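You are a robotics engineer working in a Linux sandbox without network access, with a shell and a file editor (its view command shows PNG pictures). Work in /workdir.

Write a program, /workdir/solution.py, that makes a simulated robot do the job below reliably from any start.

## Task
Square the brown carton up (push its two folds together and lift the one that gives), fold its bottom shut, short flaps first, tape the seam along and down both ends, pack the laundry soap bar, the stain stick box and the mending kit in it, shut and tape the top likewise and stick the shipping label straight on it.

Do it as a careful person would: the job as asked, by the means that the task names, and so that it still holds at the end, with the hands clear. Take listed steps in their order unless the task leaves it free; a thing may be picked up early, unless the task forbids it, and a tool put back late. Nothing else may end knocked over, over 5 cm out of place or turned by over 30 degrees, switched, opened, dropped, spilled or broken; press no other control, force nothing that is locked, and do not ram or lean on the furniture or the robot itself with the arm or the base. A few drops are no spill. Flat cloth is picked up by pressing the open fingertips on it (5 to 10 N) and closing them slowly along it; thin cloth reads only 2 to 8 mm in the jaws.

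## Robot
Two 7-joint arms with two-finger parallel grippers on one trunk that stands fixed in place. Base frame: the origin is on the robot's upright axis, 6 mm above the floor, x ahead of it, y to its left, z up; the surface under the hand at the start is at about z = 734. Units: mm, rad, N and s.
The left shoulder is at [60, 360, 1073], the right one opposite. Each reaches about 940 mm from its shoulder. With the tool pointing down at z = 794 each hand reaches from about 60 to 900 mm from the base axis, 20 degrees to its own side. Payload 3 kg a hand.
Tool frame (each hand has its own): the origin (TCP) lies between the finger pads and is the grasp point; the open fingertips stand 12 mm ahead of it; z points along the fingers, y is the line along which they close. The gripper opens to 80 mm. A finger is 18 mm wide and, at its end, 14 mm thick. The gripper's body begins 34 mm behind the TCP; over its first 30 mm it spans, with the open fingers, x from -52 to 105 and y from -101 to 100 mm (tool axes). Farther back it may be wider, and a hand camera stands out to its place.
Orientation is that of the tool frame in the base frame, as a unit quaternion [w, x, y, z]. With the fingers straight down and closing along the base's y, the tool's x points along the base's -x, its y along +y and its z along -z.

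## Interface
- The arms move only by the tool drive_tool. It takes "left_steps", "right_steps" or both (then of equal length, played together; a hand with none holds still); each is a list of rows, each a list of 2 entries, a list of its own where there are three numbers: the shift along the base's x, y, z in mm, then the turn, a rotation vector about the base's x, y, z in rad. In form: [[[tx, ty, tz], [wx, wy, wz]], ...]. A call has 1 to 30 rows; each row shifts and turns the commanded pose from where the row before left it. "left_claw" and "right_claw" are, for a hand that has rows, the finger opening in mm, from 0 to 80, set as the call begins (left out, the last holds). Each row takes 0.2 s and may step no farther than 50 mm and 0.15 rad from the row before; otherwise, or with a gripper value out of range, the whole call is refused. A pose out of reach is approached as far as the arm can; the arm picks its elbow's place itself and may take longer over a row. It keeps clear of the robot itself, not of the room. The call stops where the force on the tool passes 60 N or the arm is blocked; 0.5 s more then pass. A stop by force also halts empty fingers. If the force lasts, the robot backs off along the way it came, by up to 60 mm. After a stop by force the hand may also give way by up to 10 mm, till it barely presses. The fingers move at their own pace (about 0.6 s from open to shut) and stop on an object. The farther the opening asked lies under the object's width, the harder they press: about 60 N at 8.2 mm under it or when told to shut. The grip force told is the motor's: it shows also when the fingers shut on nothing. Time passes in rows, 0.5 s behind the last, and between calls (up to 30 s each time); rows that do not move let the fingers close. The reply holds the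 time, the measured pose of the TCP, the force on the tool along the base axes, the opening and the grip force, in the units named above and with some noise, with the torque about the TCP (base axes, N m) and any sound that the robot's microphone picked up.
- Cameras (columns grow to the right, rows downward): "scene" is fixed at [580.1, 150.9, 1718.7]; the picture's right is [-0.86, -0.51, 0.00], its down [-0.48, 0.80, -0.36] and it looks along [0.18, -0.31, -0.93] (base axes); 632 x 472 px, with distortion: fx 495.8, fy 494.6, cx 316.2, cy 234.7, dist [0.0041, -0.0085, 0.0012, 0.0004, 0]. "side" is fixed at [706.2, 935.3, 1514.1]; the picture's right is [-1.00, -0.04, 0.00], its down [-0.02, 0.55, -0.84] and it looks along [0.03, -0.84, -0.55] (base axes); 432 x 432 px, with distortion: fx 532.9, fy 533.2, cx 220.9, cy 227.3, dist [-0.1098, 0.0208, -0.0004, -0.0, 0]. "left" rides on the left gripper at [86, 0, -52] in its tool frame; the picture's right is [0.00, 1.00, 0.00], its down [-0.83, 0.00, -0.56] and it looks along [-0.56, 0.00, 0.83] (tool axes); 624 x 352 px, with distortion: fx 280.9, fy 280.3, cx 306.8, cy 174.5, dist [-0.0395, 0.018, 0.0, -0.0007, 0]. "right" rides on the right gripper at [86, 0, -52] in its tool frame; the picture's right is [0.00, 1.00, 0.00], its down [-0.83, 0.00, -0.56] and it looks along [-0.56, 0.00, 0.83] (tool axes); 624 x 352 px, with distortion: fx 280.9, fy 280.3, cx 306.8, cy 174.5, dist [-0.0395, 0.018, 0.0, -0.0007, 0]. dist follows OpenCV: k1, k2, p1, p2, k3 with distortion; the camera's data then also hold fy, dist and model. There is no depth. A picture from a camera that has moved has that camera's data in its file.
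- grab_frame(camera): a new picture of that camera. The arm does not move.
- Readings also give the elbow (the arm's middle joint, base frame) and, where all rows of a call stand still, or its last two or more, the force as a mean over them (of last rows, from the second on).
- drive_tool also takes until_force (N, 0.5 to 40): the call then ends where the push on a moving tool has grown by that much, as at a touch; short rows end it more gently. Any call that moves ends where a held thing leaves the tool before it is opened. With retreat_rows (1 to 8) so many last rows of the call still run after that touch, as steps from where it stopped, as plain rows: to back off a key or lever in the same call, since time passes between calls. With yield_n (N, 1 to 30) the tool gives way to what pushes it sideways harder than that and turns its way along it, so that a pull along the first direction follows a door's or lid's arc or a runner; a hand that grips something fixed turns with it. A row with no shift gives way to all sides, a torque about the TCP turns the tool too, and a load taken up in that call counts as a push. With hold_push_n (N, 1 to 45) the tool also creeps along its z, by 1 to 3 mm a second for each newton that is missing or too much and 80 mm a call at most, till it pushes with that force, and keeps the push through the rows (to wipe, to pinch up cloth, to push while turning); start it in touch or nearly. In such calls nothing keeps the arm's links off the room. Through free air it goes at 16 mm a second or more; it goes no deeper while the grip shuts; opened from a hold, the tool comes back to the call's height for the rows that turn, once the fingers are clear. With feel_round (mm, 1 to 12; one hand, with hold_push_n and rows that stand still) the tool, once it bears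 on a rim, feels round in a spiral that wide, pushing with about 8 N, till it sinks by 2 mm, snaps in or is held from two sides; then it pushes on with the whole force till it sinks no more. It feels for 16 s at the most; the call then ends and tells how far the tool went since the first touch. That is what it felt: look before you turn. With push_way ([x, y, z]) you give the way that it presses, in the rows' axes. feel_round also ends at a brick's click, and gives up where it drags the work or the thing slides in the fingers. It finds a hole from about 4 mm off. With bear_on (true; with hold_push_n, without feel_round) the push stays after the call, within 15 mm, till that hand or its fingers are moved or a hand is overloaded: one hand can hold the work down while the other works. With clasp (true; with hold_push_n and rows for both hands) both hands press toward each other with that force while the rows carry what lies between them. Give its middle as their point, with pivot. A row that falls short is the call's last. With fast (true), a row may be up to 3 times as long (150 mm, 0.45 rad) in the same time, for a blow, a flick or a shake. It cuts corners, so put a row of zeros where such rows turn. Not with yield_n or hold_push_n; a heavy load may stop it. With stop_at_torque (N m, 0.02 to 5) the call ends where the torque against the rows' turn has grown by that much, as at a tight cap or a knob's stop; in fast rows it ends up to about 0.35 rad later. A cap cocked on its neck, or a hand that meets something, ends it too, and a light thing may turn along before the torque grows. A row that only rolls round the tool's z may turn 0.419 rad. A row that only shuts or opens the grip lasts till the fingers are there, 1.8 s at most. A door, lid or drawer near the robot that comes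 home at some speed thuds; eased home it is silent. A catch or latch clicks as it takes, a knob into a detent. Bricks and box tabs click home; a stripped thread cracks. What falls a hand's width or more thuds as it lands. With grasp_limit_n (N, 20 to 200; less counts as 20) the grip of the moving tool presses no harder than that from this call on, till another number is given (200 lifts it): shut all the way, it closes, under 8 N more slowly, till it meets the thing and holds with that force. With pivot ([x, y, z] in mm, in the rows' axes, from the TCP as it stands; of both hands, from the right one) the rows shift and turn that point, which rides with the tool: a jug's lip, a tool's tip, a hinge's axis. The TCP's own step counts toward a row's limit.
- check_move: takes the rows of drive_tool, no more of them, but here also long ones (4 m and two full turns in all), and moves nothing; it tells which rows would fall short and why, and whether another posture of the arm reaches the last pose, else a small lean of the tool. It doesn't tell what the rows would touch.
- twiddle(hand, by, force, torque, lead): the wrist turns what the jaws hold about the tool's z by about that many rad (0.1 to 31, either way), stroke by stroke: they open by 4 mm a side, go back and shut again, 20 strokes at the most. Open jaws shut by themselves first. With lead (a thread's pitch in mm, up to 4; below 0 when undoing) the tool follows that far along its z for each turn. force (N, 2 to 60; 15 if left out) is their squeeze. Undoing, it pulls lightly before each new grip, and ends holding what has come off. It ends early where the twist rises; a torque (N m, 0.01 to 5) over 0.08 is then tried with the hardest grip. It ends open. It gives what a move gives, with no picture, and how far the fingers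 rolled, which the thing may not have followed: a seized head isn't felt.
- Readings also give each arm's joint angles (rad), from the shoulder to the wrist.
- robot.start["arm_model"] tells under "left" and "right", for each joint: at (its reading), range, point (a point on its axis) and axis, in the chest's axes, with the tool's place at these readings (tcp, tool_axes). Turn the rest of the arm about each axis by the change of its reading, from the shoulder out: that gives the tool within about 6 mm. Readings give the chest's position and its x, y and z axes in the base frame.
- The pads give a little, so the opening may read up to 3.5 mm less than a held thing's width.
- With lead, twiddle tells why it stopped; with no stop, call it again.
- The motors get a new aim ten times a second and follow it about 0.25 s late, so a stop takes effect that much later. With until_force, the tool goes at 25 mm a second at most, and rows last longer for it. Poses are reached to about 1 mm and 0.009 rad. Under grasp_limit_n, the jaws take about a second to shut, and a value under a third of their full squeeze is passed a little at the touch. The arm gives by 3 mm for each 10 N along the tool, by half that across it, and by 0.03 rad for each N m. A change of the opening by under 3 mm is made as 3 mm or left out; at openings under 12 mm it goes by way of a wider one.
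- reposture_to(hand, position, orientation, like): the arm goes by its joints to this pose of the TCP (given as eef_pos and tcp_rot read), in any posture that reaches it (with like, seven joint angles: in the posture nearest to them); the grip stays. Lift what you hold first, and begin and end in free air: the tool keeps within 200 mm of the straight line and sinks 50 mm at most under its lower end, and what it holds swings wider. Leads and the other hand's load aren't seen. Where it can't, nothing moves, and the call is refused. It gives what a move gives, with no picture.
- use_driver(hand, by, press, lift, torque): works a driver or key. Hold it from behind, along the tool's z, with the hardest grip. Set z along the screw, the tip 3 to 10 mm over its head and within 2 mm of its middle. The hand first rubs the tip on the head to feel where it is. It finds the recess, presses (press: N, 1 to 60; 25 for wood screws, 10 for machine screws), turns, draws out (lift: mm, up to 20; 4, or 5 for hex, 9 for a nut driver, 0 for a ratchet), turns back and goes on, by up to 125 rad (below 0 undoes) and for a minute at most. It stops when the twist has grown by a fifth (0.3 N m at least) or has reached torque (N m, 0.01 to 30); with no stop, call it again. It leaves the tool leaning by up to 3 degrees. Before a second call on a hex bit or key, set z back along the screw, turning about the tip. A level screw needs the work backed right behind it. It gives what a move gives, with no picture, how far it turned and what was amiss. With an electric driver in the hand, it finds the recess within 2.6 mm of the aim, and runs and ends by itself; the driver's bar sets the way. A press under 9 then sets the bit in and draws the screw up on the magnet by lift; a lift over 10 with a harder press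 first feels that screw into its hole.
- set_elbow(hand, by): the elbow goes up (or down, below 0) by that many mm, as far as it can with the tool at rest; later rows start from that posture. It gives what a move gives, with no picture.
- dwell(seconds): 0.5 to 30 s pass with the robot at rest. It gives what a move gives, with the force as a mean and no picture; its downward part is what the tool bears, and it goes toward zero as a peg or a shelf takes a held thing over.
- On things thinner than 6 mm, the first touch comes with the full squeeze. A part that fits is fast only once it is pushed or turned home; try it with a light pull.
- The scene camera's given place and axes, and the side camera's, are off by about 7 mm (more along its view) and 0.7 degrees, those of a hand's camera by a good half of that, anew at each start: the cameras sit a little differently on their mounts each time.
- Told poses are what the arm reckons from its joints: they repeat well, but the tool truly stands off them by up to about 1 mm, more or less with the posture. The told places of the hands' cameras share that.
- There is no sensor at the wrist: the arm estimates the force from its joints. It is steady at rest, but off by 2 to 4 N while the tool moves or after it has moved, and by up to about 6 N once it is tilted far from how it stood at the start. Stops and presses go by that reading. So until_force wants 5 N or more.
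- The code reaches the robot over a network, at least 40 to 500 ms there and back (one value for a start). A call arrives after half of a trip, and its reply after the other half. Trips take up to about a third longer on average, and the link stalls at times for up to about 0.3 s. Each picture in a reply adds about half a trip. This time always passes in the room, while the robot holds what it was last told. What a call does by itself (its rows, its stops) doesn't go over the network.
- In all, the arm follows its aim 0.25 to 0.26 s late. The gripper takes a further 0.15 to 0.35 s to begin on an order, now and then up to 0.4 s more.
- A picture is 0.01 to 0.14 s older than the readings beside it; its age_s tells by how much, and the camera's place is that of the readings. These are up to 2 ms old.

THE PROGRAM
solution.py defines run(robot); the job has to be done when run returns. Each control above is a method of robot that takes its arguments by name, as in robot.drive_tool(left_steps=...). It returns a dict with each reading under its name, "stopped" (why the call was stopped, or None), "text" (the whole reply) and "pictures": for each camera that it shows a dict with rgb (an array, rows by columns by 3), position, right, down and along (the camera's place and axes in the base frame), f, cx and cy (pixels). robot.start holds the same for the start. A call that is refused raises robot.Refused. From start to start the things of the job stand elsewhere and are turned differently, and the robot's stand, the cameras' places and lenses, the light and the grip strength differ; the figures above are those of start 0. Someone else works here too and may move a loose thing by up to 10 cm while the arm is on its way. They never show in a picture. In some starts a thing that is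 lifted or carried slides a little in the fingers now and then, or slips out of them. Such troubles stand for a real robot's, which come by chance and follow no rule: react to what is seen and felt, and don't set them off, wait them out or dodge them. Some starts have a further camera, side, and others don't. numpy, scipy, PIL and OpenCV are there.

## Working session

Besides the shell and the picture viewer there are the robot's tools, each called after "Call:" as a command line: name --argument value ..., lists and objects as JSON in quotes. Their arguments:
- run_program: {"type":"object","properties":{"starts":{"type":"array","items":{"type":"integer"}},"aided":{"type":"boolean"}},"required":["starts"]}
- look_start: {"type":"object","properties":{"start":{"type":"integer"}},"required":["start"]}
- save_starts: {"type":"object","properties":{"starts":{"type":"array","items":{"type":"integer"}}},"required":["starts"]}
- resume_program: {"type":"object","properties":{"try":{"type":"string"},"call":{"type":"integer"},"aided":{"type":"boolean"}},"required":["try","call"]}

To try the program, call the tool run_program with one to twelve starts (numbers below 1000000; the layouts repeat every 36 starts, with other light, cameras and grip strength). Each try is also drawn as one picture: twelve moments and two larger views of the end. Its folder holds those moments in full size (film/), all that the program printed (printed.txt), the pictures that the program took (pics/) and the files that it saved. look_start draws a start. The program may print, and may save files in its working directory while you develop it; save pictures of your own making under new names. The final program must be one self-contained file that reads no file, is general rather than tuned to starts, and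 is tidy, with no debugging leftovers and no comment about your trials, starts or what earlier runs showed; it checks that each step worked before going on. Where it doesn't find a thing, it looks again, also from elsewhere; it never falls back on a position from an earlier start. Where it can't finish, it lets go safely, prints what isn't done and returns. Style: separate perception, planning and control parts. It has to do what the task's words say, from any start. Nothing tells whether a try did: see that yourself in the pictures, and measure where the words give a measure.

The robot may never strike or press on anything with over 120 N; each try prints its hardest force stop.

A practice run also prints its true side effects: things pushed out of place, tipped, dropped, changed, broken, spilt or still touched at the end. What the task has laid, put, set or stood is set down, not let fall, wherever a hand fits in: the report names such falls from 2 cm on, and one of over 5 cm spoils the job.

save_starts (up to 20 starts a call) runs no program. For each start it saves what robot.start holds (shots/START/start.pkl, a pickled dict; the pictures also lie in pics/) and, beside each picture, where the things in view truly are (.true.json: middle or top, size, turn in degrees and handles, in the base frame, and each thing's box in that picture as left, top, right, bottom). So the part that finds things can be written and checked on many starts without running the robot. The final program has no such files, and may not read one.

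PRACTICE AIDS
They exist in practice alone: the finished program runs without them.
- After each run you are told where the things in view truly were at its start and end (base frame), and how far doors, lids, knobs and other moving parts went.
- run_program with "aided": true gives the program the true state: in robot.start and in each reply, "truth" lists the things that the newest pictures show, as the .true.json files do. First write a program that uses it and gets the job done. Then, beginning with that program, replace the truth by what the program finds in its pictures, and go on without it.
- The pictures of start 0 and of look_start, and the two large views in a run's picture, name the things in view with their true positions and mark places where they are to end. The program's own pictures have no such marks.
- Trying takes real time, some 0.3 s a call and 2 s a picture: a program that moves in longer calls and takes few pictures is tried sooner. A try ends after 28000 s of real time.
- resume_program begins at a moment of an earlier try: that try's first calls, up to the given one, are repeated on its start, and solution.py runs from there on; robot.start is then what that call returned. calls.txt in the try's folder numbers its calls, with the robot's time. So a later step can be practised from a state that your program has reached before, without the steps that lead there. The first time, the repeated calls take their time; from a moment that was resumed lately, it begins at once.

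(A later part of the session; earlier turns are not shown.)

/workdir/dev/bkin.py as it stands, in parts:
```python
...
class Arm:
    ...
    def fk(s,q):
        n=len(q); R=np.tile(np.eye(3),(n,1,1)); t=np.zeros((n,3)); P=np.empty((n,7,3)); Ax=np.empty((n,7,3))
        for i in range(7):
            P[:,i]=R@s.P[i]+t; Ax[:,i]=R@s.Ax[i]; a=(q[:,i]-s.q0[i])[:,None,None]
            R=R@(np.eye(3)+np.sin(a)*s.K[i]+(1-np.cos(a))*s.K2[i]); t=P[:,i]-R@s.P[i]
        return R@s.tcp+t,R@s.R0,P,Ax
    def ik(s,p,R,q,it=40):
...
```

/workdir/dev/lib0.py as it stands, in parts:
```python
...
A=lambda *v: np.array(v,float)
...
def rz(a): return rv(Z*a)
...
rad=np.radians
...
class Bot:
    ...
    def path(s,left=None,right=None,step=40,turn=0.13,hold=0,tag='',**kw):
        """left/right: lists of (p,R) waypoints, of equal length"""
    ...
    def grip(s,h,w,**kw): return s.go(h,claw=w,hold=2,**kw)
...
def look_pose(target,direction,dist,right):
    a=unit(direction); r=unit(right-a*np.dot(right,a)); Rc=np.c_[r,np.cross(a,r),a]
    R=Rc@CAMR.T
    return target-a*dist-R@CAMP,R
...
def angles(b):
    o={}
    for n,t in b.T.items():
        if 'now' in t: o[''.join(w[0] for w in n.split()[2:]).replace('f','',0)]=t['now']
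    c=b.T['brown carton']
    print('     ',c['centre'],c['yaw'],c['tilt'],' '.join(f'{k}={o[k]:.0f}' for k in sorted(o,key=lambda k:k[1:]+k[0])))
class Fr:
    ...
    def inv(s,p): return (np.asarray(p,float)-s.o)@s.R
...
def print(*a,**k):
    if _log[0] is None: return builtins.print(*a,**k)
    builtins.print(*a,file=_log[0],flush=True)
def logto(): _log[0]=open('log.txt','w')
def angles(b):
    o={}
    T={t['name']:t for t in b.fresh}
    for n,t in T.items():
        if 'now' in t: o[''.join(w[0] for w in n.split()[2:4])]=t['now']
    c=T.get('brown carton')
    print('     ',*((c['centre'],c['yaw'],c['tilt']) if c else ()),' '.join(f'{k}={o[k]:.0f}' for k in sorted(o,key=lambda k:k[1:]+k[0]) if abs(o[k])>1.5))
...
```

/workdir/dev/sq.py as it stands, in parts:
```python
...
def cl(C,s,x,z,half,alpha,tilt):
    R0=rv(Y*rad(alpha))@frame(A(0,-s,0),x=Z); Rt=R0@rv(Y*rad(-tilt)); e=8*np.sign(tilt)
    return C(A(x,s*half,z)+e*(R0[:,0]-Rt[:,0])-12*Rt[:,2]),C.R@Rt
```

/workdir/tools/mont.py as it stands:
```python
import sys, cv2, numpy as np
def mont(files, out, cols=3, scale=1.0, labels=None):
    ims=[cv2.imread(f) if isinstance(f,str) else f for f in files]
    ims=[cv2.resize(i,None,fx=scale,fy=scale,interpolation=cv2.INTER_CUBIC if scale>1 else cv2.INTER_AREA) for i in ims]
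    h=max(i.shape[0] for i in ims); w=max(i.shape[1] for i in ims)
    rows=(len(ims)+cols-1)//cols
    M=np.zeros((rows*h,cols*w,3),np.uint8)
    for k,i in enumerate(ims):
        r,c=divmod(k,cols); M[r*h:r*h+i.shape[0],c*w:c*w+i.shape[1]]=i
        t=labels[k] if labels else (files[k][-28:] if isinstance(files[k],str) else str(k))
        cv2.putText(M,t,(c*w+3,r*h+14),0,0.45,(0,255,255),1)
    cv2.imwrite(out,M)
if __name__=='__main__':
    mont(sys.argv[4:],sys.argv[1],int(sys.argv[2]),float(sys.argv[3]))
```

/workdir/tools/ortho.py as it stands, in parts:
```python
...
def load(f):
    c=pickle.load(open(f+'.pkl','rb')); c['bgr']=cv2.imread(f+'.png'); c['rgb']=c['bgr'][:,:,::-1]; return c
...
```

```bash
cd /workdir && cut -c1-220 $(./last)/log.txt && python3 tools/mont.py v/a.png 4 0.8 $(./last)/[abcd]_sd.png
```

```text
[2] repost t=460.6 |l 568,38,1077 e 0.0,0.0,0.0 F -1.2,0.2,-1.6 g60 q 1.0,0.1,-0.6,2.1,0.7,0.9,-1.5 
[3] repost t=463.7 |r 574,-328,1077 e 0.0,0.0,0.0 F -0.1,-0.1,0.3 g60 q -0.2,-0.1,0.1,2.2,0.6,1.2,-1.9 
[4]  t=465.4 |l 569,-6,856 e 0.1,-0.7,1.3 F -1.2,0.3,0.8 g60 q 0.7,0.6,-0.3,2.1,1.8,1.0,-2.5 |r 573,-284,856 e 0.0,0.3,0.9 F -2.7,2.5,2.3 g60 q -0.2,0.5,0.0,2.2,1.2,1.2,-2.6 
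      [572.0, -58.0, 869.0] -179.0 90 bb=90 fb=90 lb=95 rb=94 bw=92 lw=88 rw=88
[5]  t=466.8 |l 569,-36,851 e -0.7,-0.5,0.6 F -1.6,0.4,-0.7 g60 q 0.8,0.6,-0.3,2.0,1.8,1.0,-2.5 |r 572,-254,850 e -0.5,0.1,0.2 F 0.2,1.3,1.2 g60 q -0.2,0.5,0.1,2.2,1.2,1.1,-2.6 
      [572.0, -58.0, 869.0] -179.0 90 bb=90 fb=90 lb=95 rb=94 bw=92 lw=88 rw=88
[6]  t=468.5 |l 571,-41,851 e 1.7,5.2,0.6 F -1.4,9.4,-1.5 g60 |r 574,-249,850 e 1.1,-5.4,0.3 F -0.7,-8.8,0.2 g60 
      [572.0, -58.0, 869.0] -179.0 90 bb=90 fb=90 lb=95 rb=94 bw=92 lw=88 rw=88
[7]  t=471.7 |l 570,-44,949 e 0.6,4.7,0.6 F -0.6,8.1,-3.3 g60 |r 574,-246,948 e 1.5,-5.0,-0.3 F 1.3,-5.4,0.4 g60 
      [571.0, -58.0, 912.0] -179.0 90 bb=90 fb=90 lb=95 rb=94 bw=92 lw=88 rw=88
      [571.0, -58.0, 911.0] -179.0 90 bb=90 fb=90 lb=95 rb=94 bw=92 lw=88 rw=88
[10]  t=476.9 |l 571,-44,948 e 1.2,4.7,0.1 F -0.7,8.2,-2.9 g60 |r 573,-246,948 e 0.8,-5.0,-0.3 F -1.5,-7.2,2.0 g60 
      [534.0, -58.0, 947.0] -122.0 90 bb=90 fb=90 lb=95 rb=92 bw=92 lw=88 rw=88
      [534.0, -58.0, 947.0] -123.0 90 bb=90 fb=90 rb=92 bw=92 lw=88 rw=88
[13]  t=482.2 |l 571,-44,948 e 1.2,5.0,0.5 F -1.1,7.2,-2.3 g60 |r 573,-246,948 e 1.0,-4.7,-0.3 F -1.1,-5.2,0.7 g60 
      [570.0, -58.0, 986.0] 1.0 90 bb=90 fb=90 rb=91 bw=92 lw=88 rw=88
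      [570.0, -58.0, 986.0] 1.0 90 bb=90 fb=90 lb=94 rb=91 bw=92 lw=88 rw=88
[16]  t=485.5 |l 571,-42,840 e 1.2,5.3,1.5 F -1.5,7.5,-0.3 g60 |r 573,-248,839 e 0.6,-4.3,0.6 F -1.1,-6.1,3.8 g60 
      [569.0, -58.0, 785.0] 1.0 90 bb=90 fb=90 lb=92 rb=91 bt=3 ft=3 bw=92 lw=88 rw=88
[17]  t=487.0 |l 571,-42,834 e 1.0,5.1,34.9 F -1.3,0.8,-0.3 g60 |r 574,-248,834 e 1.3,-4.8,34.9 F -0.9,2.6,1.7 g60 stopped in row 4 (right hand): the force on the tool changed
      [570.0, -58.0, 785.0] 1.0 90 bb=90 fb=90 lb=92 rb=91 bw=92 lw=88 rw=88
100.70000000000005
[18]  t=488.5 |l 570,-31,818 e 0.5,-0.3,-0.3 F -1.6,0.0,-0.6 g60 |r 572,-259,818 e -0.2,0.5,-0.3 F -0.6,3.6,4.9 g60 
      [570.0, -58.0, 785.0] 1.0 90 bb=90 fb=90 lb=92 rb=91 bw=92 lw=88 rw=88
[19]  t=490.7 |l 568,66,1049 e 0.5,-0.2,-0.7 F -0.5,-0.4,-0.8 g60 |r 574,-356,1049 e 0.5,0.2,-0.6 F -0.4,2.2,1.4 g60 
      [570.0, -58.0, 785.0] 1.0 90 bb=90 fb=90 lb=92 rb=91 bw=92 lw=88 rw=88
      [570.0, -58.0, 785.0] 1.0 90 bb=90 fb=90 bw=92 lw=88 rw=88
[('brown carton back wall', [577.0, -231.0, 785.0]), ('brown carton left wall', [452.0, -146.0, 785.0]), ('brown carton right wall', [695.0, -143.0, 785.0])]
```

View /workdir/v/a.png

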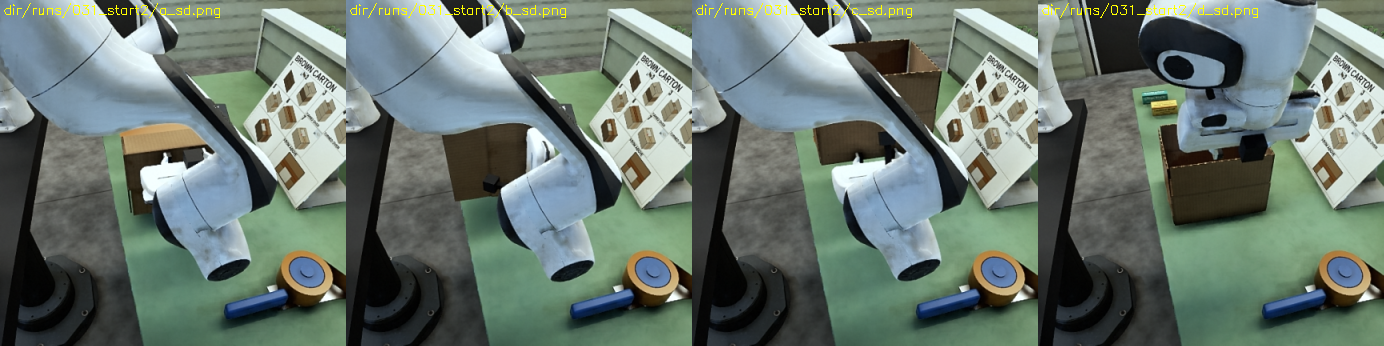

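```bash
cd /workdir && cat > dev/e13.py <<'E'
def run(robot):
    logto(); b=Bot(robot); C=Fr(A(571,-145,733),rz(.014))
    b.cmd={'left':cl(C,1,0,110,84,-180,-30),'right':cl(C,-1,0,110,84,-180,-30)}
    def run(L,**kw): b.path(left=[cl(C,1,*p) for p in L],right=[cl(C,-1,*p) for p in L],tag=str(L[-1]),**kw); angles(b)
    run([(0,130,84,-180,-30)],step=10)
    run([(0,130,84,-180,-30)],hold=5)
    run([(0,170,84,-180,-30)],step=10)
    run([(0,170,84,-180,-30)],hold=5)
    for t in (-20,-10,-5,0): run([(0,170,84,-180,t)])
    run([(0,170,84,-180,0)],hold=10)
E
./mk dev/sq.py dev/e13.py
```

```text
(no output)
```

Call:
resume_program --try "runs/031_start2" --call 187 --aided true

```text
start 2: the program ran to its end; ended at 481 s after 9 calls; force stops 0; side effects: pc kit broken; parcel is still touched; parcel back is still touched; picture: runs/032_start2/film.png
truly, at the start (base frame, mm): brown carton middle [602.0, -132.0, 735.0], turned -84.0 degrees; laundry soap bar middle [576.0, 73.0, 750.0], turned 175.0 degrees; brown carton inside top [557.0, -137.0, 821.0], turned -84.0 degrees; stain stick box middle [439.0, 116.0, 751.0], turned -74.0 degrees; mending kit middle [608.0, 188.0, 747.0], turned -167.0 degrees; shipping label middle [728.0, 148.0, 808.0], turned -100.0 degrees; brown carton back wall middle [618.0, -301.0, 744.0], turned to 178.0 degrees (shut 90.0, open 0.0); brown carton back top flap middle [712.0, -292.0, 744.0], turned to 0.0 degrees (shut 90.0, open 0.0); brown carton right wall middle [622.0, -336.0, 738.0], turned to 2.0 degrees (shut 90.0, open 0.0); brown carton back bottom flap middle [525.0, -310.0, 744.0], turned to 0.0 degrees (shut 90.0, open 0.0); brown carton right top flap middle [711.0, -327.0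, 738.0], turned to -0.0 degrees (shut 90.0, open 0.0); brown carton right bottom flap middle [532.0, -345.0, 738.0], turned to -0.0 degrees (shut 90.0, open 0.0); brown carton left wall middle [598.0, -97.0, 741.0], turned to 2.0 degrees (shut 90.0, open 0.0); brown carton front top flap middle [695.0, -123.0, 735.0], turned to 0.0 degrees (shut 90.0, open 0.0); brown carton left top flap middle [688.0, -88.0, 741.0], turned to 0.0 degrees (shut 90.0, open 0.0); brown carton front bottom flap middle [508.0, -141.0, 735.0], turned to 0.0 degrees (shut 90.0, open 0.0)
truly, at the end (base frame, mm): brown carton middle [572.0, -58.0, 869.0], turned -179.0 degrees; laundry soap bar middle [480.0, 331.0, 750.0], turned 180.0 degrees; brown carton inside top [574.0, -145.0, 914.0], turned -179.0 degrees; shipping label middle [728.0, 148.0, 808.0], turned -100.0 degrees; brown carton back wall middle [570.0, -232.0, 869.0], turned to 91.9 degrees (shut 90.0, open 0.0); brown carton front bottom flap middle [573.0, -101.0, 920.0], turned to 90.4 degrees (shut 90.0, open 0.0); brown carton back bottom flap middle [569.0, -189.0, 920.0], turned to 90.3 degrees (shut 90.0, open 0.0); brown carton left bottom flap middle [650.0, -142.0, 912.0], turned to 95.2 degrees (shut 90.0, open 0.0); brown carton right bottom flap middle [492.0, -147.0, 913.0], turned to 93.6 degrees (shut 90.0, open 0.0); brown carton back top flap middle [570.0, -231.0, 775.0], turned to 0.5 degrees (shut 90.0, open 0.0); brown carton front top flap middle [572.0, -59.0, 775.0], turned to 0.9 degrees (shut 90.0, open 0.0); brown carton left wall middle [693.0, -143.0, 869.0], turned to 88.1 degrees (shut 90.0, open 0.0); brown carton right wall middle [449.0, -147.0, 869.0], turned to 88.1 degrees (shut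 90.0, open 0.0); brown carton left top flap middle [693.0, -143.0, 779.0], turned to -0.0 degrees (shut 90.0, open 0.0); brown carton right top flap middle [449.0, -147.0, 779.0], turned to 0.0 degrees (shut 90.0, open 0.0); label feeder middle [754.0, 144.0, 770.0], turned -100.0 degrees
truly, parts that move: brown carton back wall turns from 90 (shut) to 0 (open) degrees: 178 at the start, 91.9 to 178 on the way, 91.9 at the end; brown carton back top flap turns from 90 (shut) to 0 (open) degrees: 0 at the start, 0 to 0.5 on the way, 0.5 at the end; brown carton right wall turns from 90 (shut) to 0 (open) degrees: 2 at the start, 2 to 88.1 on the way, 88.1 at the end; brown carton back bottom flap turns from 90 (shut) to 0 (open) degrees: 0 at the start, 0 to 90.3 on the way, 90.3 at the end; brown carton right top flap turns from 90 (shut) to 0 (open) degrees: -0 at the start, -0 to -0 on the way, 0 at the end; brown carton right bottom flap turns from 90 (shut) to 0 (open) degrees: -0 at the start, -0 to 93.6 on the way, 93.6 at the end; brown carton left wall turns from 90 (shut) to 0 (open) degrees: 2 at the start, 2 to 88.1 on the way, 88.1 at the end; brown carton front top flap turns from 90 (shut) to 0 (open) degrees: 0 at the start, 0 to 1.4 on the way, 0.9 at the end
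```

```bash
cd /workdir && cut -c1-170 $(./last)/log.txt
```

```text
[1] (0, 130, 84, -180, -30) t=469.5 |l 571,-41,871 e 1.1,5.5,0.5 F -1.3,7.7,-0.8 g60 |r 573,-248,870 e 1.0,-4.7,0.4 F -0.8,-7.9,-1.7 g60 
      [572.0, -58.0, 869.0] -179.0 90 bb=90 fb=90 lb=95 rb=94 bw=92 lw=88 rw=88
[2] (0, 130, 84, -180, -30) t=471.4 |l 571,-41,871 e 1.0,5.5,0.6 F -1.5,7.8,-0.5 g60 |r 573,-248,871 e 1.0,-4.7,0.6 F -0.7,-7.9,-1.7 g60 
      [572.0, -58.0, 869.0] -179.0 90 bb=90 fb=90 lb=95 rb=94 bw=92 lw=88 rw=88
[3] (0, 170, 84, -180, -30) t=472.8 |l 571,-41,911 e 1.6,5.4,0.7 F -3.2,10.5,-1.6 g60 |r 574,-248,910 e 1.1,-5.1,0.0 F 1.0,-7.8,1.8 g60 
      [572.0, -58.0, 869.0] -179.0 90 bb=90 fb=90 lb=95 rb=94 bw=92 lw=88 rw=88
[4] (0, 170, 84, -180, -30) t=474.5 |l 571,-41,911 e 1.4,5.5,0.8 F -2.8,10.5,-1.3 g60 |r 573,-248,911 e 0.5,-4.9,0.7 F 0.9,-8.2,1.7 g60 
      [572.0, -58.0, 869.0] -179.0 90 bb=90 fb=90 lb=95 rb=94 bw=92 lw=88 rw=88
[5] (0, 170, 84, -180, -20) t=475.5 |l 571,-42,908 e 1.5,4.9,0.6 F -0.4,9.0,-1.5 g60 |r 574,-248,908 e 1.2,-5.1,0.8 F -0.3,-8.1,0.8 g60 
      [572.0, -58.0, 869.0] -179.0 90 bb=90 fb=90 lb=95 rb=94 bw=92 lw=88 rw=88
[6] (0, 170, 84, -180, -10) t=476.4 |l 571,-43,906 e 1.2,5.2,1.1 F -1.2,8.7,0.5 g60 |r 573,-247,906 e 0.3,-4.9,1.0 F -2.4,-7.7,5.0 g60 
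      [572.0, -58.0, 869.0] -179.0 90 bb=90 fb=90 lb=95 rb=94 bw=92 lw=88 rw=88
[7] (0, 170, 84, -180, -5) t=477.2 |l 572,-43,905 e 1.9,5.0,1.1 F -1.0,9.2,0.6 g60 |r 573,-246,905 e 0.7,-4.7,0.8 F -2.1,-5.8,4.8 g60 
      [572.0, -58.0, 869.0] -179.0 90 bb=90 fb=90 lb=95 rb=94 bw=92 lw=88 rw=88
[8] (0, 170, 84, -180, 0) t=478.1 |l 571,-44,904 e 1.7,4.8,1.1 F -0.7,8.9,-0.9 g60 |r 573,-246,904 e 1.1,-5.2,0.7 F -1.3,-5.3,6.5 g60 
      [572.0, -58.0, 869.0] -179.0 90 bb=90 fb=90 lb=95 rb=94 bw=92 lw=88 rw=88
[9] (0, 170, 84, -180, 0) t=480.8 |l 571,-44,904 e 1.7,4.8,1.1 F -0.8,8.9,-0.7 g60 |r 573,-246,904 e 1.1,-5.1,0.7 F -1.5,-5.3,6.6 g60 
      [572.0, -58.0, 869.0] -179.0 90 bb=90 fb=90 lb=95 rb=94 bw=92 lw=88 rw=88
```

```bash
cd /workdir
cat > dev/e14.py <<'E'
SZ={'soap':A(95,50,34),'stick':A(100,36,36),'kit':A(85,52,28)}
def hold_pose(G,n,tau=24):
    t=rad(tau); return G.tip((-SZ[n][0]/2+23,0,SZ[n][2]-19),(-np.sin(t),0,-np.cos(t)),x=(1,0,0))
def pack_frame(C,n,x,z,rho,dy=0):
    W=SZ[n][1]; s=np.sign(rho); R=rv(-Y*rad(rho))
    return Fr(C(A(x-s*W/2,-56+dy-23+SZ[n][0]/2,z)+R@A(s*W/2,0,0)),C.R@R@rz(np.pi/2))
def soft(b,W):
    for k in range(6):
        b.grip('left',W-0.5-0.1*(k>0),tag=None); F=b.last['left_grasp_force']; print('   grip',b.gap('left'),F)
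        if F>3.5: return
        b.grip('left',W+4,tag=None)
def run(robot):
    logto(); b=Bot(robot); C=Fr(A(573.5,-144.5,733),rz(.014))
    b.go('right',A(500,-450,1100),DOWN,tag=None); b.go('left',A(500,250,1050),DOWN,tag=None,grasp_limit_n=200)
    b.go('right',*look_pose(C(0,0,60),A(0.0,.42,-1),430,X))
    def st(n):
        b.pic('right',n); print('    ',[(t['name'][:7],fm(C.inv(t['centre']),0),t['yaw'],t.get('tilt')) for t in b.fresh if t['name'][:4] in('laun','stai','mend') or t['name']=='brown carton'])
    for n,G,x,z,rho in (('soap',Fr(A(480,331,733),rz(np.pi)),32,5,17),('stick',Fr(A(451,420,733),rz(np.pi)),-38,5,-19),('kit',Fr(A(621,380,733),rz(np.pi)),0,44,0)):
        W=SZ[n][1]; p,R=hold_pose(G,n); b.rel('right',A(0,-250,0),tag=None)
        b.path(left=[(p+Z*250,R),(p+Z*40,R)],left_claw=W+16,tag=None); b.go('left',p,R,step=8,tag='at '+n)
        if n=='stick': soft(b,W)
        else: b.grip('left',W-(2 if n=='soap' else 7))
        P=lambda z,r=rho: hold_pose(pack_frame(C,n,x,z,r),n)
        b.path(left=[(p+Z*250,R),P(240),P(200)],step=25)
        b.q=True
        for zz in (170,140,110,70,z+10,z): b.go('left',*P(zz),step=6,tag=str(zz)); b.q=False
        b.pic('left',n+'_in'); angles(b)
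        b.grip('left',W+7); b.path(left=[P(z+40),P(240)],step=12,tag=None); b.rel('left',A(0,250,30),tag=None)
        b.rel('right',A(0,250,0),tag=None); st(n)
    b.rel('right',A(0,-250,0),tag=None)
E
./mk dev/sq.py dev/e14.py; tail -1 runs/031_start2/calls.txt
```

```text
202 491.0 s grab_frame
```

Call:
resume_program --try "runs/031_start2" --call 202 --aided true

```text
start 2: the program ran to its end; ended at 632 s after 70 calls; force stops 0; side effects: pc kit broken; pc kit was dropped, not set down; mending kit was let fall 6 cm into its place; picture: runs/033_start2/film.png
truly, at the start (base frame, mm): brown carton middle [602.0, -132.0, 735.0], turned -84.0 degrees; laundry soap bar middle [576.0, 73.0, 750.0], turned 175.0 degrees; brown carton inside top [557.0, -137.0, 821.0], turned -84.0 degrees; stain stick box middle [439.0, 116.0, 751.0], turned -74.0 degrees; mending kit middle [608.0, 188.0, 747.0], turned -167.0 degrees; shipping label middle [728.0, 148.0, 808.0], turned -100.0 degrees; brown carton back wall middle [618.0, -301.0, 744.0], turned to 178.0 degrees (shut 90.0, open 0.0); brown carton back top flap middle [712.0, -292.0, 744.0], turned to 0.0 degrees (shut 90.0, open 0.0); brown carton right wall middle [622.0, -336.0, 738.0], turned to 2.0 degrees (shut 90.0, open 0.0); brown carton back bottom flap middle [525.0, -310.0, 744.0], turned to 0.0 degrees (shut 90.0, open 0.0); brown carton right top flap middle [711.0, -327.0, 738.0], turned to -0.0 degrees (shut 90.0, open 0.0); brown carton right bottom flap middle [532.0, -345.0, 738.0], turned to -0.0 degrees (shut 90.0, open 0.0); brown carton left wall middle [598.0, -97.0, 741.0], turned to 2.0 degrees (shut 90.0, open 0.0); brown carton front top flap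 middle [695.0, -123.0, 735.0], turned to 0.0 degrees (shut 90.0, open 0.0); brown carton left top flap middle [688.0, -88.0, 741.0], turned to 0.0 degrees (shut 90.0, open 0.0); brown carton front bottom flap middle [508.0, -141.0, 735.0], turned to 0.0 degrees (shut 90.0, open 0.0)
truly, at the end (base frame, mm): brown carton middle [592.0, 186.0, 785.0], turned -43.0 degrees; laundry soap bar middle [532.0, 84.0, 756.0], turned 45.0 degrees; brown carton inside top [532.0, 123.0, 741.0], turned -43.0 degrees; stain stick box middle [451.0, 420.0, 751.0], turned 0.0 degrees; mending kit middle [576.0, -185.0, 747.0], turned 89.0 degrees; brown carton right top flap middle [624.0, 37.0, 875.0], turned to -1.0 degrees (shut 90.0, open 0.0); brown carton back top flap middle [476.0, 55.0, 879.0], turned to -1.3 degrees (shut 90.0, open 0.0); brown carton front top flap middle [592.0, 186.0, 879.0], turned to -1.1 degrees (shut 90.0, open 0.0); brown carton right wall middle [623.0, 37.0, 785.0], turned to 88.1 degrees (shut 90.0, open 0.0); brown carton left top flap middle [445.0, 204.0, 875.0], turned to -0.1 degrees (shut 90.0, open 0.0); brown carton back wall middle [477.0, 56.0, 785.0], turned to 91.9 degrees (shut 90.0, open 0.0); brown carton right bottom flap middle [591.0, 66.0, 738.0], turned to 89.9 degrees (shut 90.0, open 0.0); brown carton back bottom flap middle [507.0, 87.0, 735.0], turned to 90.1 degrees (shut 90.0, open 0.0); brown carton front bottom flap middle [562.0, 154.0, 735.0], turned to 90.1 degrees (shut 90.0, open 0.0); brown carton left wall middle [445.0, 204.0, 785.0], turned to 88.1 degrees (shut 90.0, open 0.0); brown carton left bottom flap middle [478.0, 175.0, 739.0], turned to 90.8 degrees (shut 90.0, open 0.0)
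truly, parts that move: brown carton back wall turns from 90 (shut) to 0 (open) degrees: 178 at the start, 91.9 to 178 on the way, 91.9 at the end; brown carton back top flap turns from 90 (shut) to 0 (open) degrees: 0 at the start, -2.5 to 3.2 on the way, -1.3 at the end; brown carton right wall turns from 90 (shut) to 0 (open) degrees: 2 at the start, 2 to 88.1 on the way, 88.1 at the end; brown carton back bottom flap turns from 90 (shut) to 0 (open) degrees: 0 at the start, 0 to 90.3 on the way, 90.1 at the end; brown carton right top flap turns from 90 (shut) to 0 (open) degrees: -0 at the start, -6.6 to 0.1 on the way, -1 at the end; brown carton right bottom flap turns from 90 (shut) to 0 (open) degrees: -0 at the start, -0 to 93.6 on the way, 89.9 at the end; brown carton left wall turns from 90 (shut) to 0 (open) degrees: 2 at the start, 2 to 88.1 on the way, 88.1 at the end; brown carton front top flap turns from 90 (shut) to 0 (open) degrees: 0 at the start, -6.5 to 4.2 on the way, -1.1 at the end
```

```bash
cd /workdir && cut -c1-200 $(./last)/log.txt; python3 tools/mont.py v/a.png 3 0.8 $(./last)/{soap,stick,kit}_in.png $(./last)/{soap,stick,kit}.png
```

```text
[3]  t=500.7 |r 574,-314,1089 e 0.1,0.3,-0.0 F 0.7,1.5,0.0 g60 
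[6] at soap t=508.3 |l 500,330,759 e -0.1,-0.9,0.2 F -0.3,1.0,0.4 g66 
[7]  t=509.8 |l 499,330,760 e -0.3,-0.5,0.5 F -1.1,-0.1,-1.1 g50 
[9]  t=518.8 |l 598,-196,964 e 0.8,-0.9,-1.2 F -0.7,-0.3,-4.1 g50 
[10] 170 t=520.3 |l 598,-196,934 e 0.8,-0.6,-0.6 F -0.3,-0.3,-4.5 g50 q 0.0,1.0,1.0,1.6,-1.1,0.6,-0.2 
[11] 140 t=521.9 |l 599,-196,904 e 1.3,-0.4,-1.1 F -2.0,-0.6,-3.3 g50 
[12] 110 t=523.6 |l 599,-195,874 e 1.1,0.1,-1.0 F -1.1,0.7,-2.5 g50 
[13] 70 t=525.7 |l 600,-201,852 e 2.6,-5.7,17.1 F -1.6,-0.3,-5.2 g50 stopped in row 7 (left hand): the arm was blocked (forearm o
[14] 15 t=527.1 |l 602,-202,853 e 4.6,-7.2,73.2 F -2.1,0.7,-5.0 g50 stopped in row 5 (left hand): the arm was blocked (forearm o
[15] 5 t=528.4 |l 604,-204,856 e 6.0,-8.5,85.5 F -1.0,1.1,-5.1 g50 stopped in row 4 (left hand): the arm was blocked (forearm o
      [573.0, -61.0, 785.0] 0.0 90 bb=90 fb=90 lb=92 rb=91 ft=4 bw=92 lw=88 rw=88
   NOTE ['the left forearm leant on something, up to 14 N', 'hardest press of base, trunk or arm so far: 69 N']
[17]  t=529.9 |l 604,-204,854 e 0.3,0.0,-1.1 F -1.1,-1.2,0.1 g57 
   NOTE ['the left forearm leant on something, up to 9 N', 'hardest press of base, trunk or arm so far: 69 N']
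   NOTE ['hardest press of base, trunk or arm so far: 69 N']
     [('brown c', '25,318,52', -37.0, 90), ('laundry', '-26,211,23', 50.0, 5), ('stain s', '-115,566,18', 0.0, 0), ('mending', '55,524,14', -180.0, 0)]
   NOTE ['hardest press of base, trunk or arm so far: 69 N']
   NOTE ['hardest press of base, trunk or arm so far: 69 N']
   NOTE ['hardest press of base, trunk or arm so far: 69 N']
[24] at stick t=545.0 |l 474,420,760 e 0.4,0.5,-1.3 F -2.2,-1.5,-0.9 g52 
   NOTE ['hardest press of base, trunk or arm so far: 69 N']
   grip 35.8 0.1
   NOTE ['hardest press of base, trunk or arm so far: 69 N']
   NOTE ['hardest press of base, trunk or arm so far: 69 N']
   grip 35.8 0.0
   NOTE ['hardest press of base, trunk or arm so far: 69 N']
   NOTE ['hardest press of base, trunk or arm so far: 69 N']
   grip 35.8 0.0
   NOTE ['hardest press of base, trunk or arm so far: 69 N']
   NOTE ['hardest press of base, trunk or arm so far: 69 N']
   grip 35.8 0.0
   NOTE ['hardest press of base, trunk or arm so far: 69 N']
   NOTE ['hardest press of base, trunk or arm so far: 69 N']
   grip 35.8 0.0
   NOTE ['hardest press of base, trunk or arm so far: 69 N']
   NOTE ['hardest press of base, trunk or arm so far: 69 N']
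   grip 35.8 0.2
   NOTE ['hardest press of base, trunk or arm so far: 69 N']
   NOTE ['hardest press of base, trunk or arm so far: 69 N']
   NOTE ['hardest press of base, trunk or arm so far: 69 N']
[38]  t=571.9 |l 546,-194,966 e 0.1,1.9,0.3 F -0.5,-0.6,-0.2 g40 
   NOTE ['hardest press of base, trunk or arm so far: 69 N']
[39] 170 t=573.5 |l 546,-195,935 e -0.7,1.4,-0.3 F -1.0,-0.4,-0.5 g40 q -0.0,1.1,1.2,1.4,-0.6,1.0,-0.5 
   NOTE ['hardest press of base, trunk or arm so far: 69 N']
[40] 140 t=575.0 |l 545,-195,905 e -0.9,1.2,-0.4 F -0.4,-0.3,-1.2 g40 
   NOTE ['hardest press of base, trunk or arm so far: 69 N']
[41] 110 t=576.6 |l 546,-194,875 e -0.4,1.9,-0.6 F -0.5,-0.7,-1.4 g40 
   NOTE ['hardest press of base, trunk or arm so far: 69 N']
[42] 70 t=578.5 |l 546,-194,835 e -0.3,1.7,-0.7 F -0.4,-0.2,-2.4 g40 
[43] 15 t=580.8 |l 550,-200,811 e 3.8,-3.5,31.1 F -1.3,0.7,-1.5 g40 stopped in row 9 (left hand): the arm was blocked (hand on s
[44] 5 t=582.1 |l 554,-202,811 e 8.2,-5.5,40.4 F -0.7,-1.0,-0.8 g40 stopped in row 4 (left hand): the arm was blocked (hand on s
      [597.0, 187.0, 785.0] -45.0 90 bb=90 fb=90 lb=91 rb=90 bw=92 rw=88
   NOTE ['the left wrist leant on something, up to 6 N', 'hardest press of base, trunk or arm so far: 80 N']
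[46]  t=583.4 |l 554,-202,811 e -0.7,-0.4,0.0 F 0.3,-1.4,-1.0 g43 
   NOTE ['the left wrist leant on something, up to 6 N', 'hardest press of base, trunk or arm so far: 80 N']
   NOTE ['hardest press of base, trunk or arm so far: 80 N']
   NOTE ['hardest press of base, trunk or arm so far: 80 N']
     [('brown c', '27,331,52', -45.0, 90), ('laundry', '-37,232,23', 43.0, 5), ('stain s', '-115,566,18', 0.0, 0), ('mending', '55,524,14', -180.0, 0)]
   NOTE ['hardest press of base, trunk or arm so far: 80 N']
   NOTE ['hardest press of base, trunk or arm so far: 80 N']
   NOTE ['hardest press of base, trunk or arm so far: 80 N']
[53] at kit t=601.3 |l 635,380,752 e -0.6,0.1,-0.6 F -0.6,0.2,0.3 g68 
   NOTE ['hardest press of base, trunk or arm so far: 80 N']
[54]  t=602.8 |l 635,380,753 e -0.6,-0.0,-0.4 F -0.5,-0.1,0.7 g46 
   NOTE ['hardest press of base, trunk or arm so far: 80 N']
   NOTE ['hardest press of base, trunk or arm so far: 80 N']
[56]  t=611.3 |l 573,-197,952 e -1.4,-1.0,-1.2 F 0.5,-0.8,-0.8 g46 
   NOTE ['hardest press of base, trunk or arm so far: 80 N']
[57] 170 t=612.9 |l 573,-196,922 e -1.4,-0.6,-0.8 F -0.7,0.4,-0.3 g46 q 0.0,1.0,1.0,1.5,-0.8,0.7,-0.4 
   NOTE ['hardest press of base, trunk or arm so far: 80 N']
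[58] 140 t=614.5 |l 573,-196,893 e -1.0,-0.5,-0.4 F 0.3,-0.8,-1.3 g46 
   NOTE ['hardest press of base, trunk or arm so far: 80 N']
[59] 110 t=616.0 |l 573,-196,863 e -1.1,-0.6,-0.4 F -0.4,-0.2,-1.8 g46 
   NOTE ['hardest press of base, trunk or arm so far: 80 N']
[60] 70 t=618.0 |l 572,-196,822 e -1.7,-0.9,-0.7 F -0.8,-0.7,-0.7 g46 
   NOTE ['the left wrist leant on something, up to 28 N', 'hardest press of base, trunk or arm so far: 80 N']
   SHORT left [ 0.8 -2.3  7. ] 0.09,1.19,0.90,1.48,-0.84,0.60,-0.44 every row is in reach
[62] 54 t=619.1 |l 575,-198,814 e 0.0,0.0,0.0 F -0.8,0.6,-1.8 g46 
[63] 44 t=620.4 |l 579,-200,815 e 4.4,-4.7,18.1 F -1.2,-0.1,-0.9 g46 stopped in row 3 (left hand): the arm was blocked (hand on s
      [593.0, 186.0, 787.0] -44.0 90 bb=90 fb=90 lb=91 rb=90 bw=92 rw=88
   NOTE ['the left wrist leant on something, up to 9 N', 'hardest press of base, trunk or arm so far: 80 N']
[65]  t=622.0 |l 579,-201,815 e 0.2,-0.3,-0.1 F -0.4,0.1,0.1 g59 
   NOTE ['the left wrist leant on something, up to 5 N', 'hardest press of base, trunk or arm so far: 80 N']
   NOTE ['hardest press of base, trunk or arm so far: 80 N']
   NOTE ['hardest press of base, trunk or arm so far: 80 N']
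     [('brown c', '23,330,52', -43.0, 90), ('laundry', '-38,229,23', 45.0, 5), ('stain s', '-115,566,18', 0.0, 0), ('mending', '2,-41,14', 89.0, 0)]
   NOTE ['hardest press of base, trunk or arm so far: 80 N']
```

View /workdir/v/a.png

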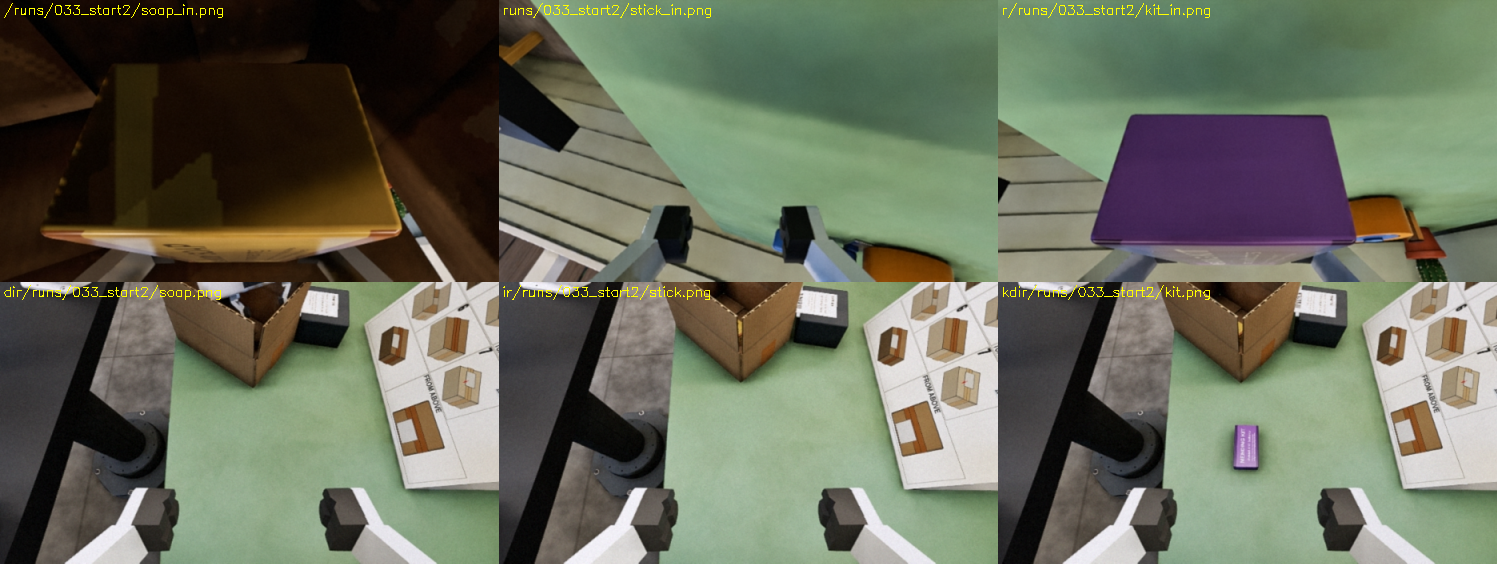

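```bash
cd /workdir
cat dev/e10.py; for d in runs/029_start74 runs/029_start5 runs/028_start2; do echo $d; grep -v '^\[' $d/log.txt | cut -c1-330 | head -24; done
```

```text
def run(robot):
    logto(); b=Bot(robot); h='left'
    def g(w,**kw):
        b.last=r=robot.drive_tool(left_steps=[[[0,0,0],[0,0,0]]],left_claw=w,**kw)
        return r['left_finger_gap'],r['left_grasp_force'],'crack' in r['text']
    for name,W in (('mending kit',52),('stain stick box',36),('laundry soap bar',50)):
        for k in range(2):
            t=b.T[name]; a=(t['yaw']+90)%180-90; R=rz(rad(a))@DOWN; p=A(*t['centre']); p[2]=t['foot_top_z'][0]+22
            b.path(**{h:[(p+Z*130,R)],h+'_claw':W+18},tag=None,hold=3); b.pic('left')
        t=b.T[name]; a=(t['yaw']+90)%180-90; R=rz(rad(a))@DOWN; p=A(*t['centre']); p[2]=t['foot_top_z'][0]+22
        b.path(left=[(p+Z*100,R),(p,R)],tag=None); print(name,t['size'])
        for w in np.repeat(np.arange(-.2,-1.5,-.1),2):
            g0=g(W+4)[0]; g1,f,c=g(float(W+w)); print(f'{-w:.1f}:{g0-W-4:+.1f}>{W-g1:.1f}/{f}',end=' ')
            if f>15 and W!=50 or c: break
        r=robot.dwell(seconds=1); print('END',r['left_finger_gap'],r['left_grasp_force'])
        g(W+18); b.rel(h,Z*130,tag=None)
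runs/029_start74
mending kit [85.0, 52.0, 28.0]
0.2:+0.0>-0.2/0.2
0.2:+0.0>0.0/0.1
0.3:+0.0>0.0/0.0
0.3:+0.0>0.0/0.1
0.4:+0.0>0.0/0.0
0.4:+0.0>0.0/0.1
0.5:+0.0>0.3/1.6
0.5:-0.3>0.2/0.7
0.6:-0.2>0.3/2.1
0.6:-0.3>0.8/6.8
0.7:+0.2>0.3/1.8
0.7:-0.3>0.8/6.6
0.8:+0.2>1.0/7.2
0.8:+0.2>1.0/6.9
0.9:+0.2>1.0/6.9
0.9:+0.0>1.0/6.9
1.0:+0.2>0.6/0.1
END 51.4 0.0
stain stick box [100.0, 36.0, 36.0]
0.2:+0.3>0.2/1.3
0.2:-0.2>0.0/0.5
0.3:+0.0>0.0/0.1
0.3:+0.0>0.0/0.1
runs/029_start5
mending kit [85.0, 52.0, 28.0]
0.2:-0.4>0.3/0.0
0.2:-0.4>0.3/0.1
0.3:-0.4>0.3/0.0
0.3:-0.4>0.3/0.0
0.4:-0.4>0.3/0.1
0.4:-0.4>0.3/0.0
0.5:-0.4>0.3/0.1
0.5:-0.4>0.3/0.1
0.6:-0.4>0.3/0.1
0.6:-0.4>0.3/0.0
0.7:-0.4>0.3/0.0
0.7:-0.4>0.3/0.1
0.8:-0.4>0.3/0.0
0.8:-0.4>0.3/0.1
0.9:-0.4>0.3/0.1
0.9:-0.4>0.3/0.1
1.0:-0.4>1.4/0.0
1.0:-0.4>1.4/0.0
1.1:-0.4>1.4/0.1
1.1:-0.4>1.4/0.0
1.2:-0.4>1.4/0.0
1.2:-0.4>1.4/0.0
1.3:-0.4>1.4/0.0
runs/028_start2
60.0: 60.0 
55.2: 55.0 
60.0: 60.0 
55.4: 55.0 
60.0: 60.0 
55.6: 56.0 
60.0: 60.0 
55.8: 56.0 

70.0: 70.0 
60.0: 61.0 
55.2: 55.0 
60.0: 60.0 
55.4: 57.0 
60.0: 60.0 
55.6: 57.0 
60.0: 60.0 
55.8: 57.0 

59.2: 60.0 
55.2: 54.0 
59.4: 59.0 
55.4: 55.0 
59.6: 60.0 
```

```bash
cd /workdir && for d in runs/029_start74 runs/029_start5 runs/029_start9; do echo $d; grep -v '^\[' $d/log.txt | sed 's/:[+-][0-9.]*>/>/' | tr '\n' ' ' | cut -c1-1300; echo; done; grep -n -i "crack" runs/02[4-7]*/log.txt | cut -c1-160 | head
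```

```text
runs/029_start74
mending kit [85.0, 52.0, 28.0] 0.2>-0.2/0.2 0.2>0.0/0.1 0.3>0.0/0.0 0.3>0.0/0.1 0.4>0.0/0.0 0.4>0.0/0.1 0.5>0.3/1.6 0.5>0.2/0.7 0.6>0.3/2.1 0.6>0.8/6.8 0.7>0.3/1.8 0.7>0.8/6.6 0.8>1.0/7.2 0.8>1.0/6.9 0.9>1.0/6.9 0.9>1.0/6.9 1.0>0.6/0.1 END 51.4 0.0 stain stick box [100.0, 36.0, 36.0] 0.2>0.2/1.3 0.2>0.0/0.5 0.3>0.0/0.1 0.3>0.0/0.1 0.4>0.0/0.1 0.4>0.0/0.0 0.5>0.2/2.3 0.5>0.0/0.5 0.6>0.2/2.4 0.6>0.6/7.5 0.7>2.7/23.8 END 35.0 0.1 laundry soap bar [95.0, 50.0, 34.0] 0.2>-0.1/0.2 0.2>-0.1/0.0 0.3>-0.1/0.0 0.3>-0.1/0.1 0.4>-0.1/0.1 0.4>-0.1/0.0 0.5>0.1/15.3 0.5>0.1/15.7 0.6>0.1/18.8 0.6>0.1/18.6 0.7>0.1/18.3 0.7>0.1/19.0 0.8>0.1/18.7 0.8>0.1/18.6 0.9>0.1/18.5 0.9>0.1/18.6 1.0>0.1/18.7 1.0>0.1/18.5 1.1>0.1/19.0 1.1>0.1/18.3 1.2>0.1/18.9 1.2>0.1/18.5 1.3>0.1/18.4 1.3>0.1/18.5 1.4>0.1/18.5 1.4>0.1/18.6 END 49.9 18.0 

runs/029_start5
mending kit [85.0, 52.0, 28.0] 0.2>0.3/0.0 0.2>0.3/0.1 0.3>0.3/0.0 0.3>0.3/0.0 0.4>0.3/0.1 0.4>0.3/0.0 0.5>0.3/0.1 0.5>0.3/0.1 0.6>0.3/0.1 0.6>0.3/0.0 0.7>0.3/0.0 0.7>0.3/0.1 0.8>0.3/0.0 0.8>0.3/0.1 0.9>0.3/0.1 0.9>0.3/0.1 1.0>1.4/0.0 1.0>1.4/0.0 1.1>1.4/0.1 1.1>1.4/0.0 1.2>1.4/0.0 1.2>1.4/0.0 1.3>1.4/0.0 1.3>1.4/0.1 1.4>1.4/0.1 1.4>1.4/0.1 END 50.6 0.1 stain stick box [100.0, 36.0, 36.0] 0.2>-0.2/2.2 0.2>-0.2/0.1 0.3>0.0/4.5 0.3>-0.2/0.8 0.4>0.0/5.1 0.4>0.7/50.2 END 35.3 50.5 laundry soap bar [95.0, 50.0, 34.0] 0.2>0.0/4.7 0.2>-0.2/0.1 0.3>0.0/4.6 0.3>-0.2/0.1 0.4>0.0/5.2 0.4>0.0/53.1 0.5>0.0/52.8 0.5>0.0/31.4 0.6>0.0/15.5 0.6>0.0/15.4 0.7>0.0/15.4 0.7>0.0/15.7 0.8>0.0/15.9 0.8>0.0/16.1 0.9>0.0/16.4 0.9>0.0/16.4 1.0>0.0/16.1 1.0>0.0/15.9 1.1>0.0/15.9 1.1>0.0/15.8 1.2>0.0/16.2 1.2>0.0/15.5 1.3>0.0/15.9 1.3>0.0/15.6 1.4>0.0/15.8 1.4>0.0/16.2 END 50.0 15.8 

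runs/029_start9
mending kit [85.0, 52.0, 28.0] 0.2>-0.5/1.9 0.2>-0.1/0.1 0.3>0.8/0.1 0.3>0.8/0.0 0.4>0.8/0.0 0.4>0.8/0.0 0.5>0.8/0.1 0.5>0.8/0.0 0.6>0.8/0.1 0.6>0.8/0.2 0.7>0.8/0.0 0.7>0.8/0.1 0.8>0.8/0.0 0.8>0.8/0.1 0.9>0.8/0.0 0.9>0.8/0.1 1.0>0.8/0.0 1.0>0.8/0.0 1.1>0.8/0.0 1.1>0.8/0.1 1.2>0.8/0.0 1.2>0.8/0.0 1.3>1.8/0.1 1.3>1.8/0.0 1.4>1.8/0.1 1.4>1.8/0.0 END 50.2 0.1 stain stick box [100.0, 36.0, 36.0] 0.2>-0.3/0.1 0.2>-0.3/0.1 0.3>0.0/3.8 0.3>0.4/46.0 END 35.6 45.7 laundry soap bar [95.0, 50.0, 34.0] 0.2>-0.2/2.9 0.2>-0.2/46.3 0.3>-0.2/46.7 0.3>-0.2/47.0 0.4>-0.2/13.2 0.4>-0.2/13.8 0.5>-0.2/14.0 0.5>-0.2/14.1 0.6>-0.2/18.5 0.6>-0.2/18.8 0.7>-0.2/18.5 0.7>-0.2/18.0 0.8>-0.2/19.0 0.8>-0.2/19.0 0.9>-0.2/18.2 0.9>-0.2/19.1 1.0>-0.2/18.6 1.0>-0.2/18.5 1.1>-0.2/18.8 1.1>-0.2/18.7 1.2>-0.2/18.8 1.2>-0.2/18.4 1.3>-0.2/18.7 1.3>-0.2/18.7 1.4>-0.2/19.1 1.4>-0.2/18.4 END 50.2 18.6 

runs/027_start2/log.txt:5:0 {'grasp_limit_n': 20} 47.6 16.4 | 47.6 16.4 | 47.6 16.7 | 47.6 15.8 ['heard: crack']
runs/027_start74/log.txt:3:0 {'grasp_limit_n': 20} 48.0 17.2 | 45.9 16.4 | 45.9 16.1 | 45.9 15.8 ['heard: crack']
runs/027_start74/log.txt:25:0 {'grasp_limit_n': 20} 32.0 17.4 | 32.0 16.9 | 32.0 17.1 | 32.0 17.1 ['heard: crack']
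```

```bash
cd /workdir
cat > /tmp/s3.py <<'E'
import sys,time; sys.path.insert(0,'/workdir/dev')
from bkin import *
exec(open('/workdir/dev/sq.py').read()); exec(open('/workdir/dev/e14.py').read())
S=pickle.load(open('/workdir/shots/2/start.pkl','rb')); L=Arm(S,'left')
C=Fr(A(573.5,-144.5,733),rz(.014))
p,R=hold_pose(pack_frame(C,'soap',32,88,17),'soap')
q,e=L.ik(p[None],R[None],A(0,1.04,1,1.6,-1.1,.6,-.2)[None],5)
for q,C in ((q,C),(A(0.09,1.19,0.90,1.48,-0.84,0.60,-0.44)[None],Fr(A(532,123,733),rz(rad(-44))))):
    t,Q,P,Ax=L.fk(q); print(q,t,'W',C.inv(P[0,4]),'ax6',np.round(Ax[0,5]@C.R*100),'ax5',np.round(Ax[0,4]@C.R*100),'elbow',C.inv(P[0,3]))
E
python3 /tmp/s3.py
```

```text
[[ 0.1  1.1  0.9  1.5 -1.2  0.5 -0.2]] [[ 597.5 -195.3  853.1]] W [-36.4 112.2 262.8] ax6 [96. 16. 22.] ax5 [-26.  79.  55.] elbow [-207.5  420.7  435.4]
[[ 0.1  1.2  0.9  1.5 -0.8  0.6 -0.4]] [[ 571.8 -200.2  814.1]] W [ 116.  -118.   236.9] ax6 [ 38.  91. -17.] ax5 [-73.  41.  54.] elbow [-220.2  -11.7  409.7]
```

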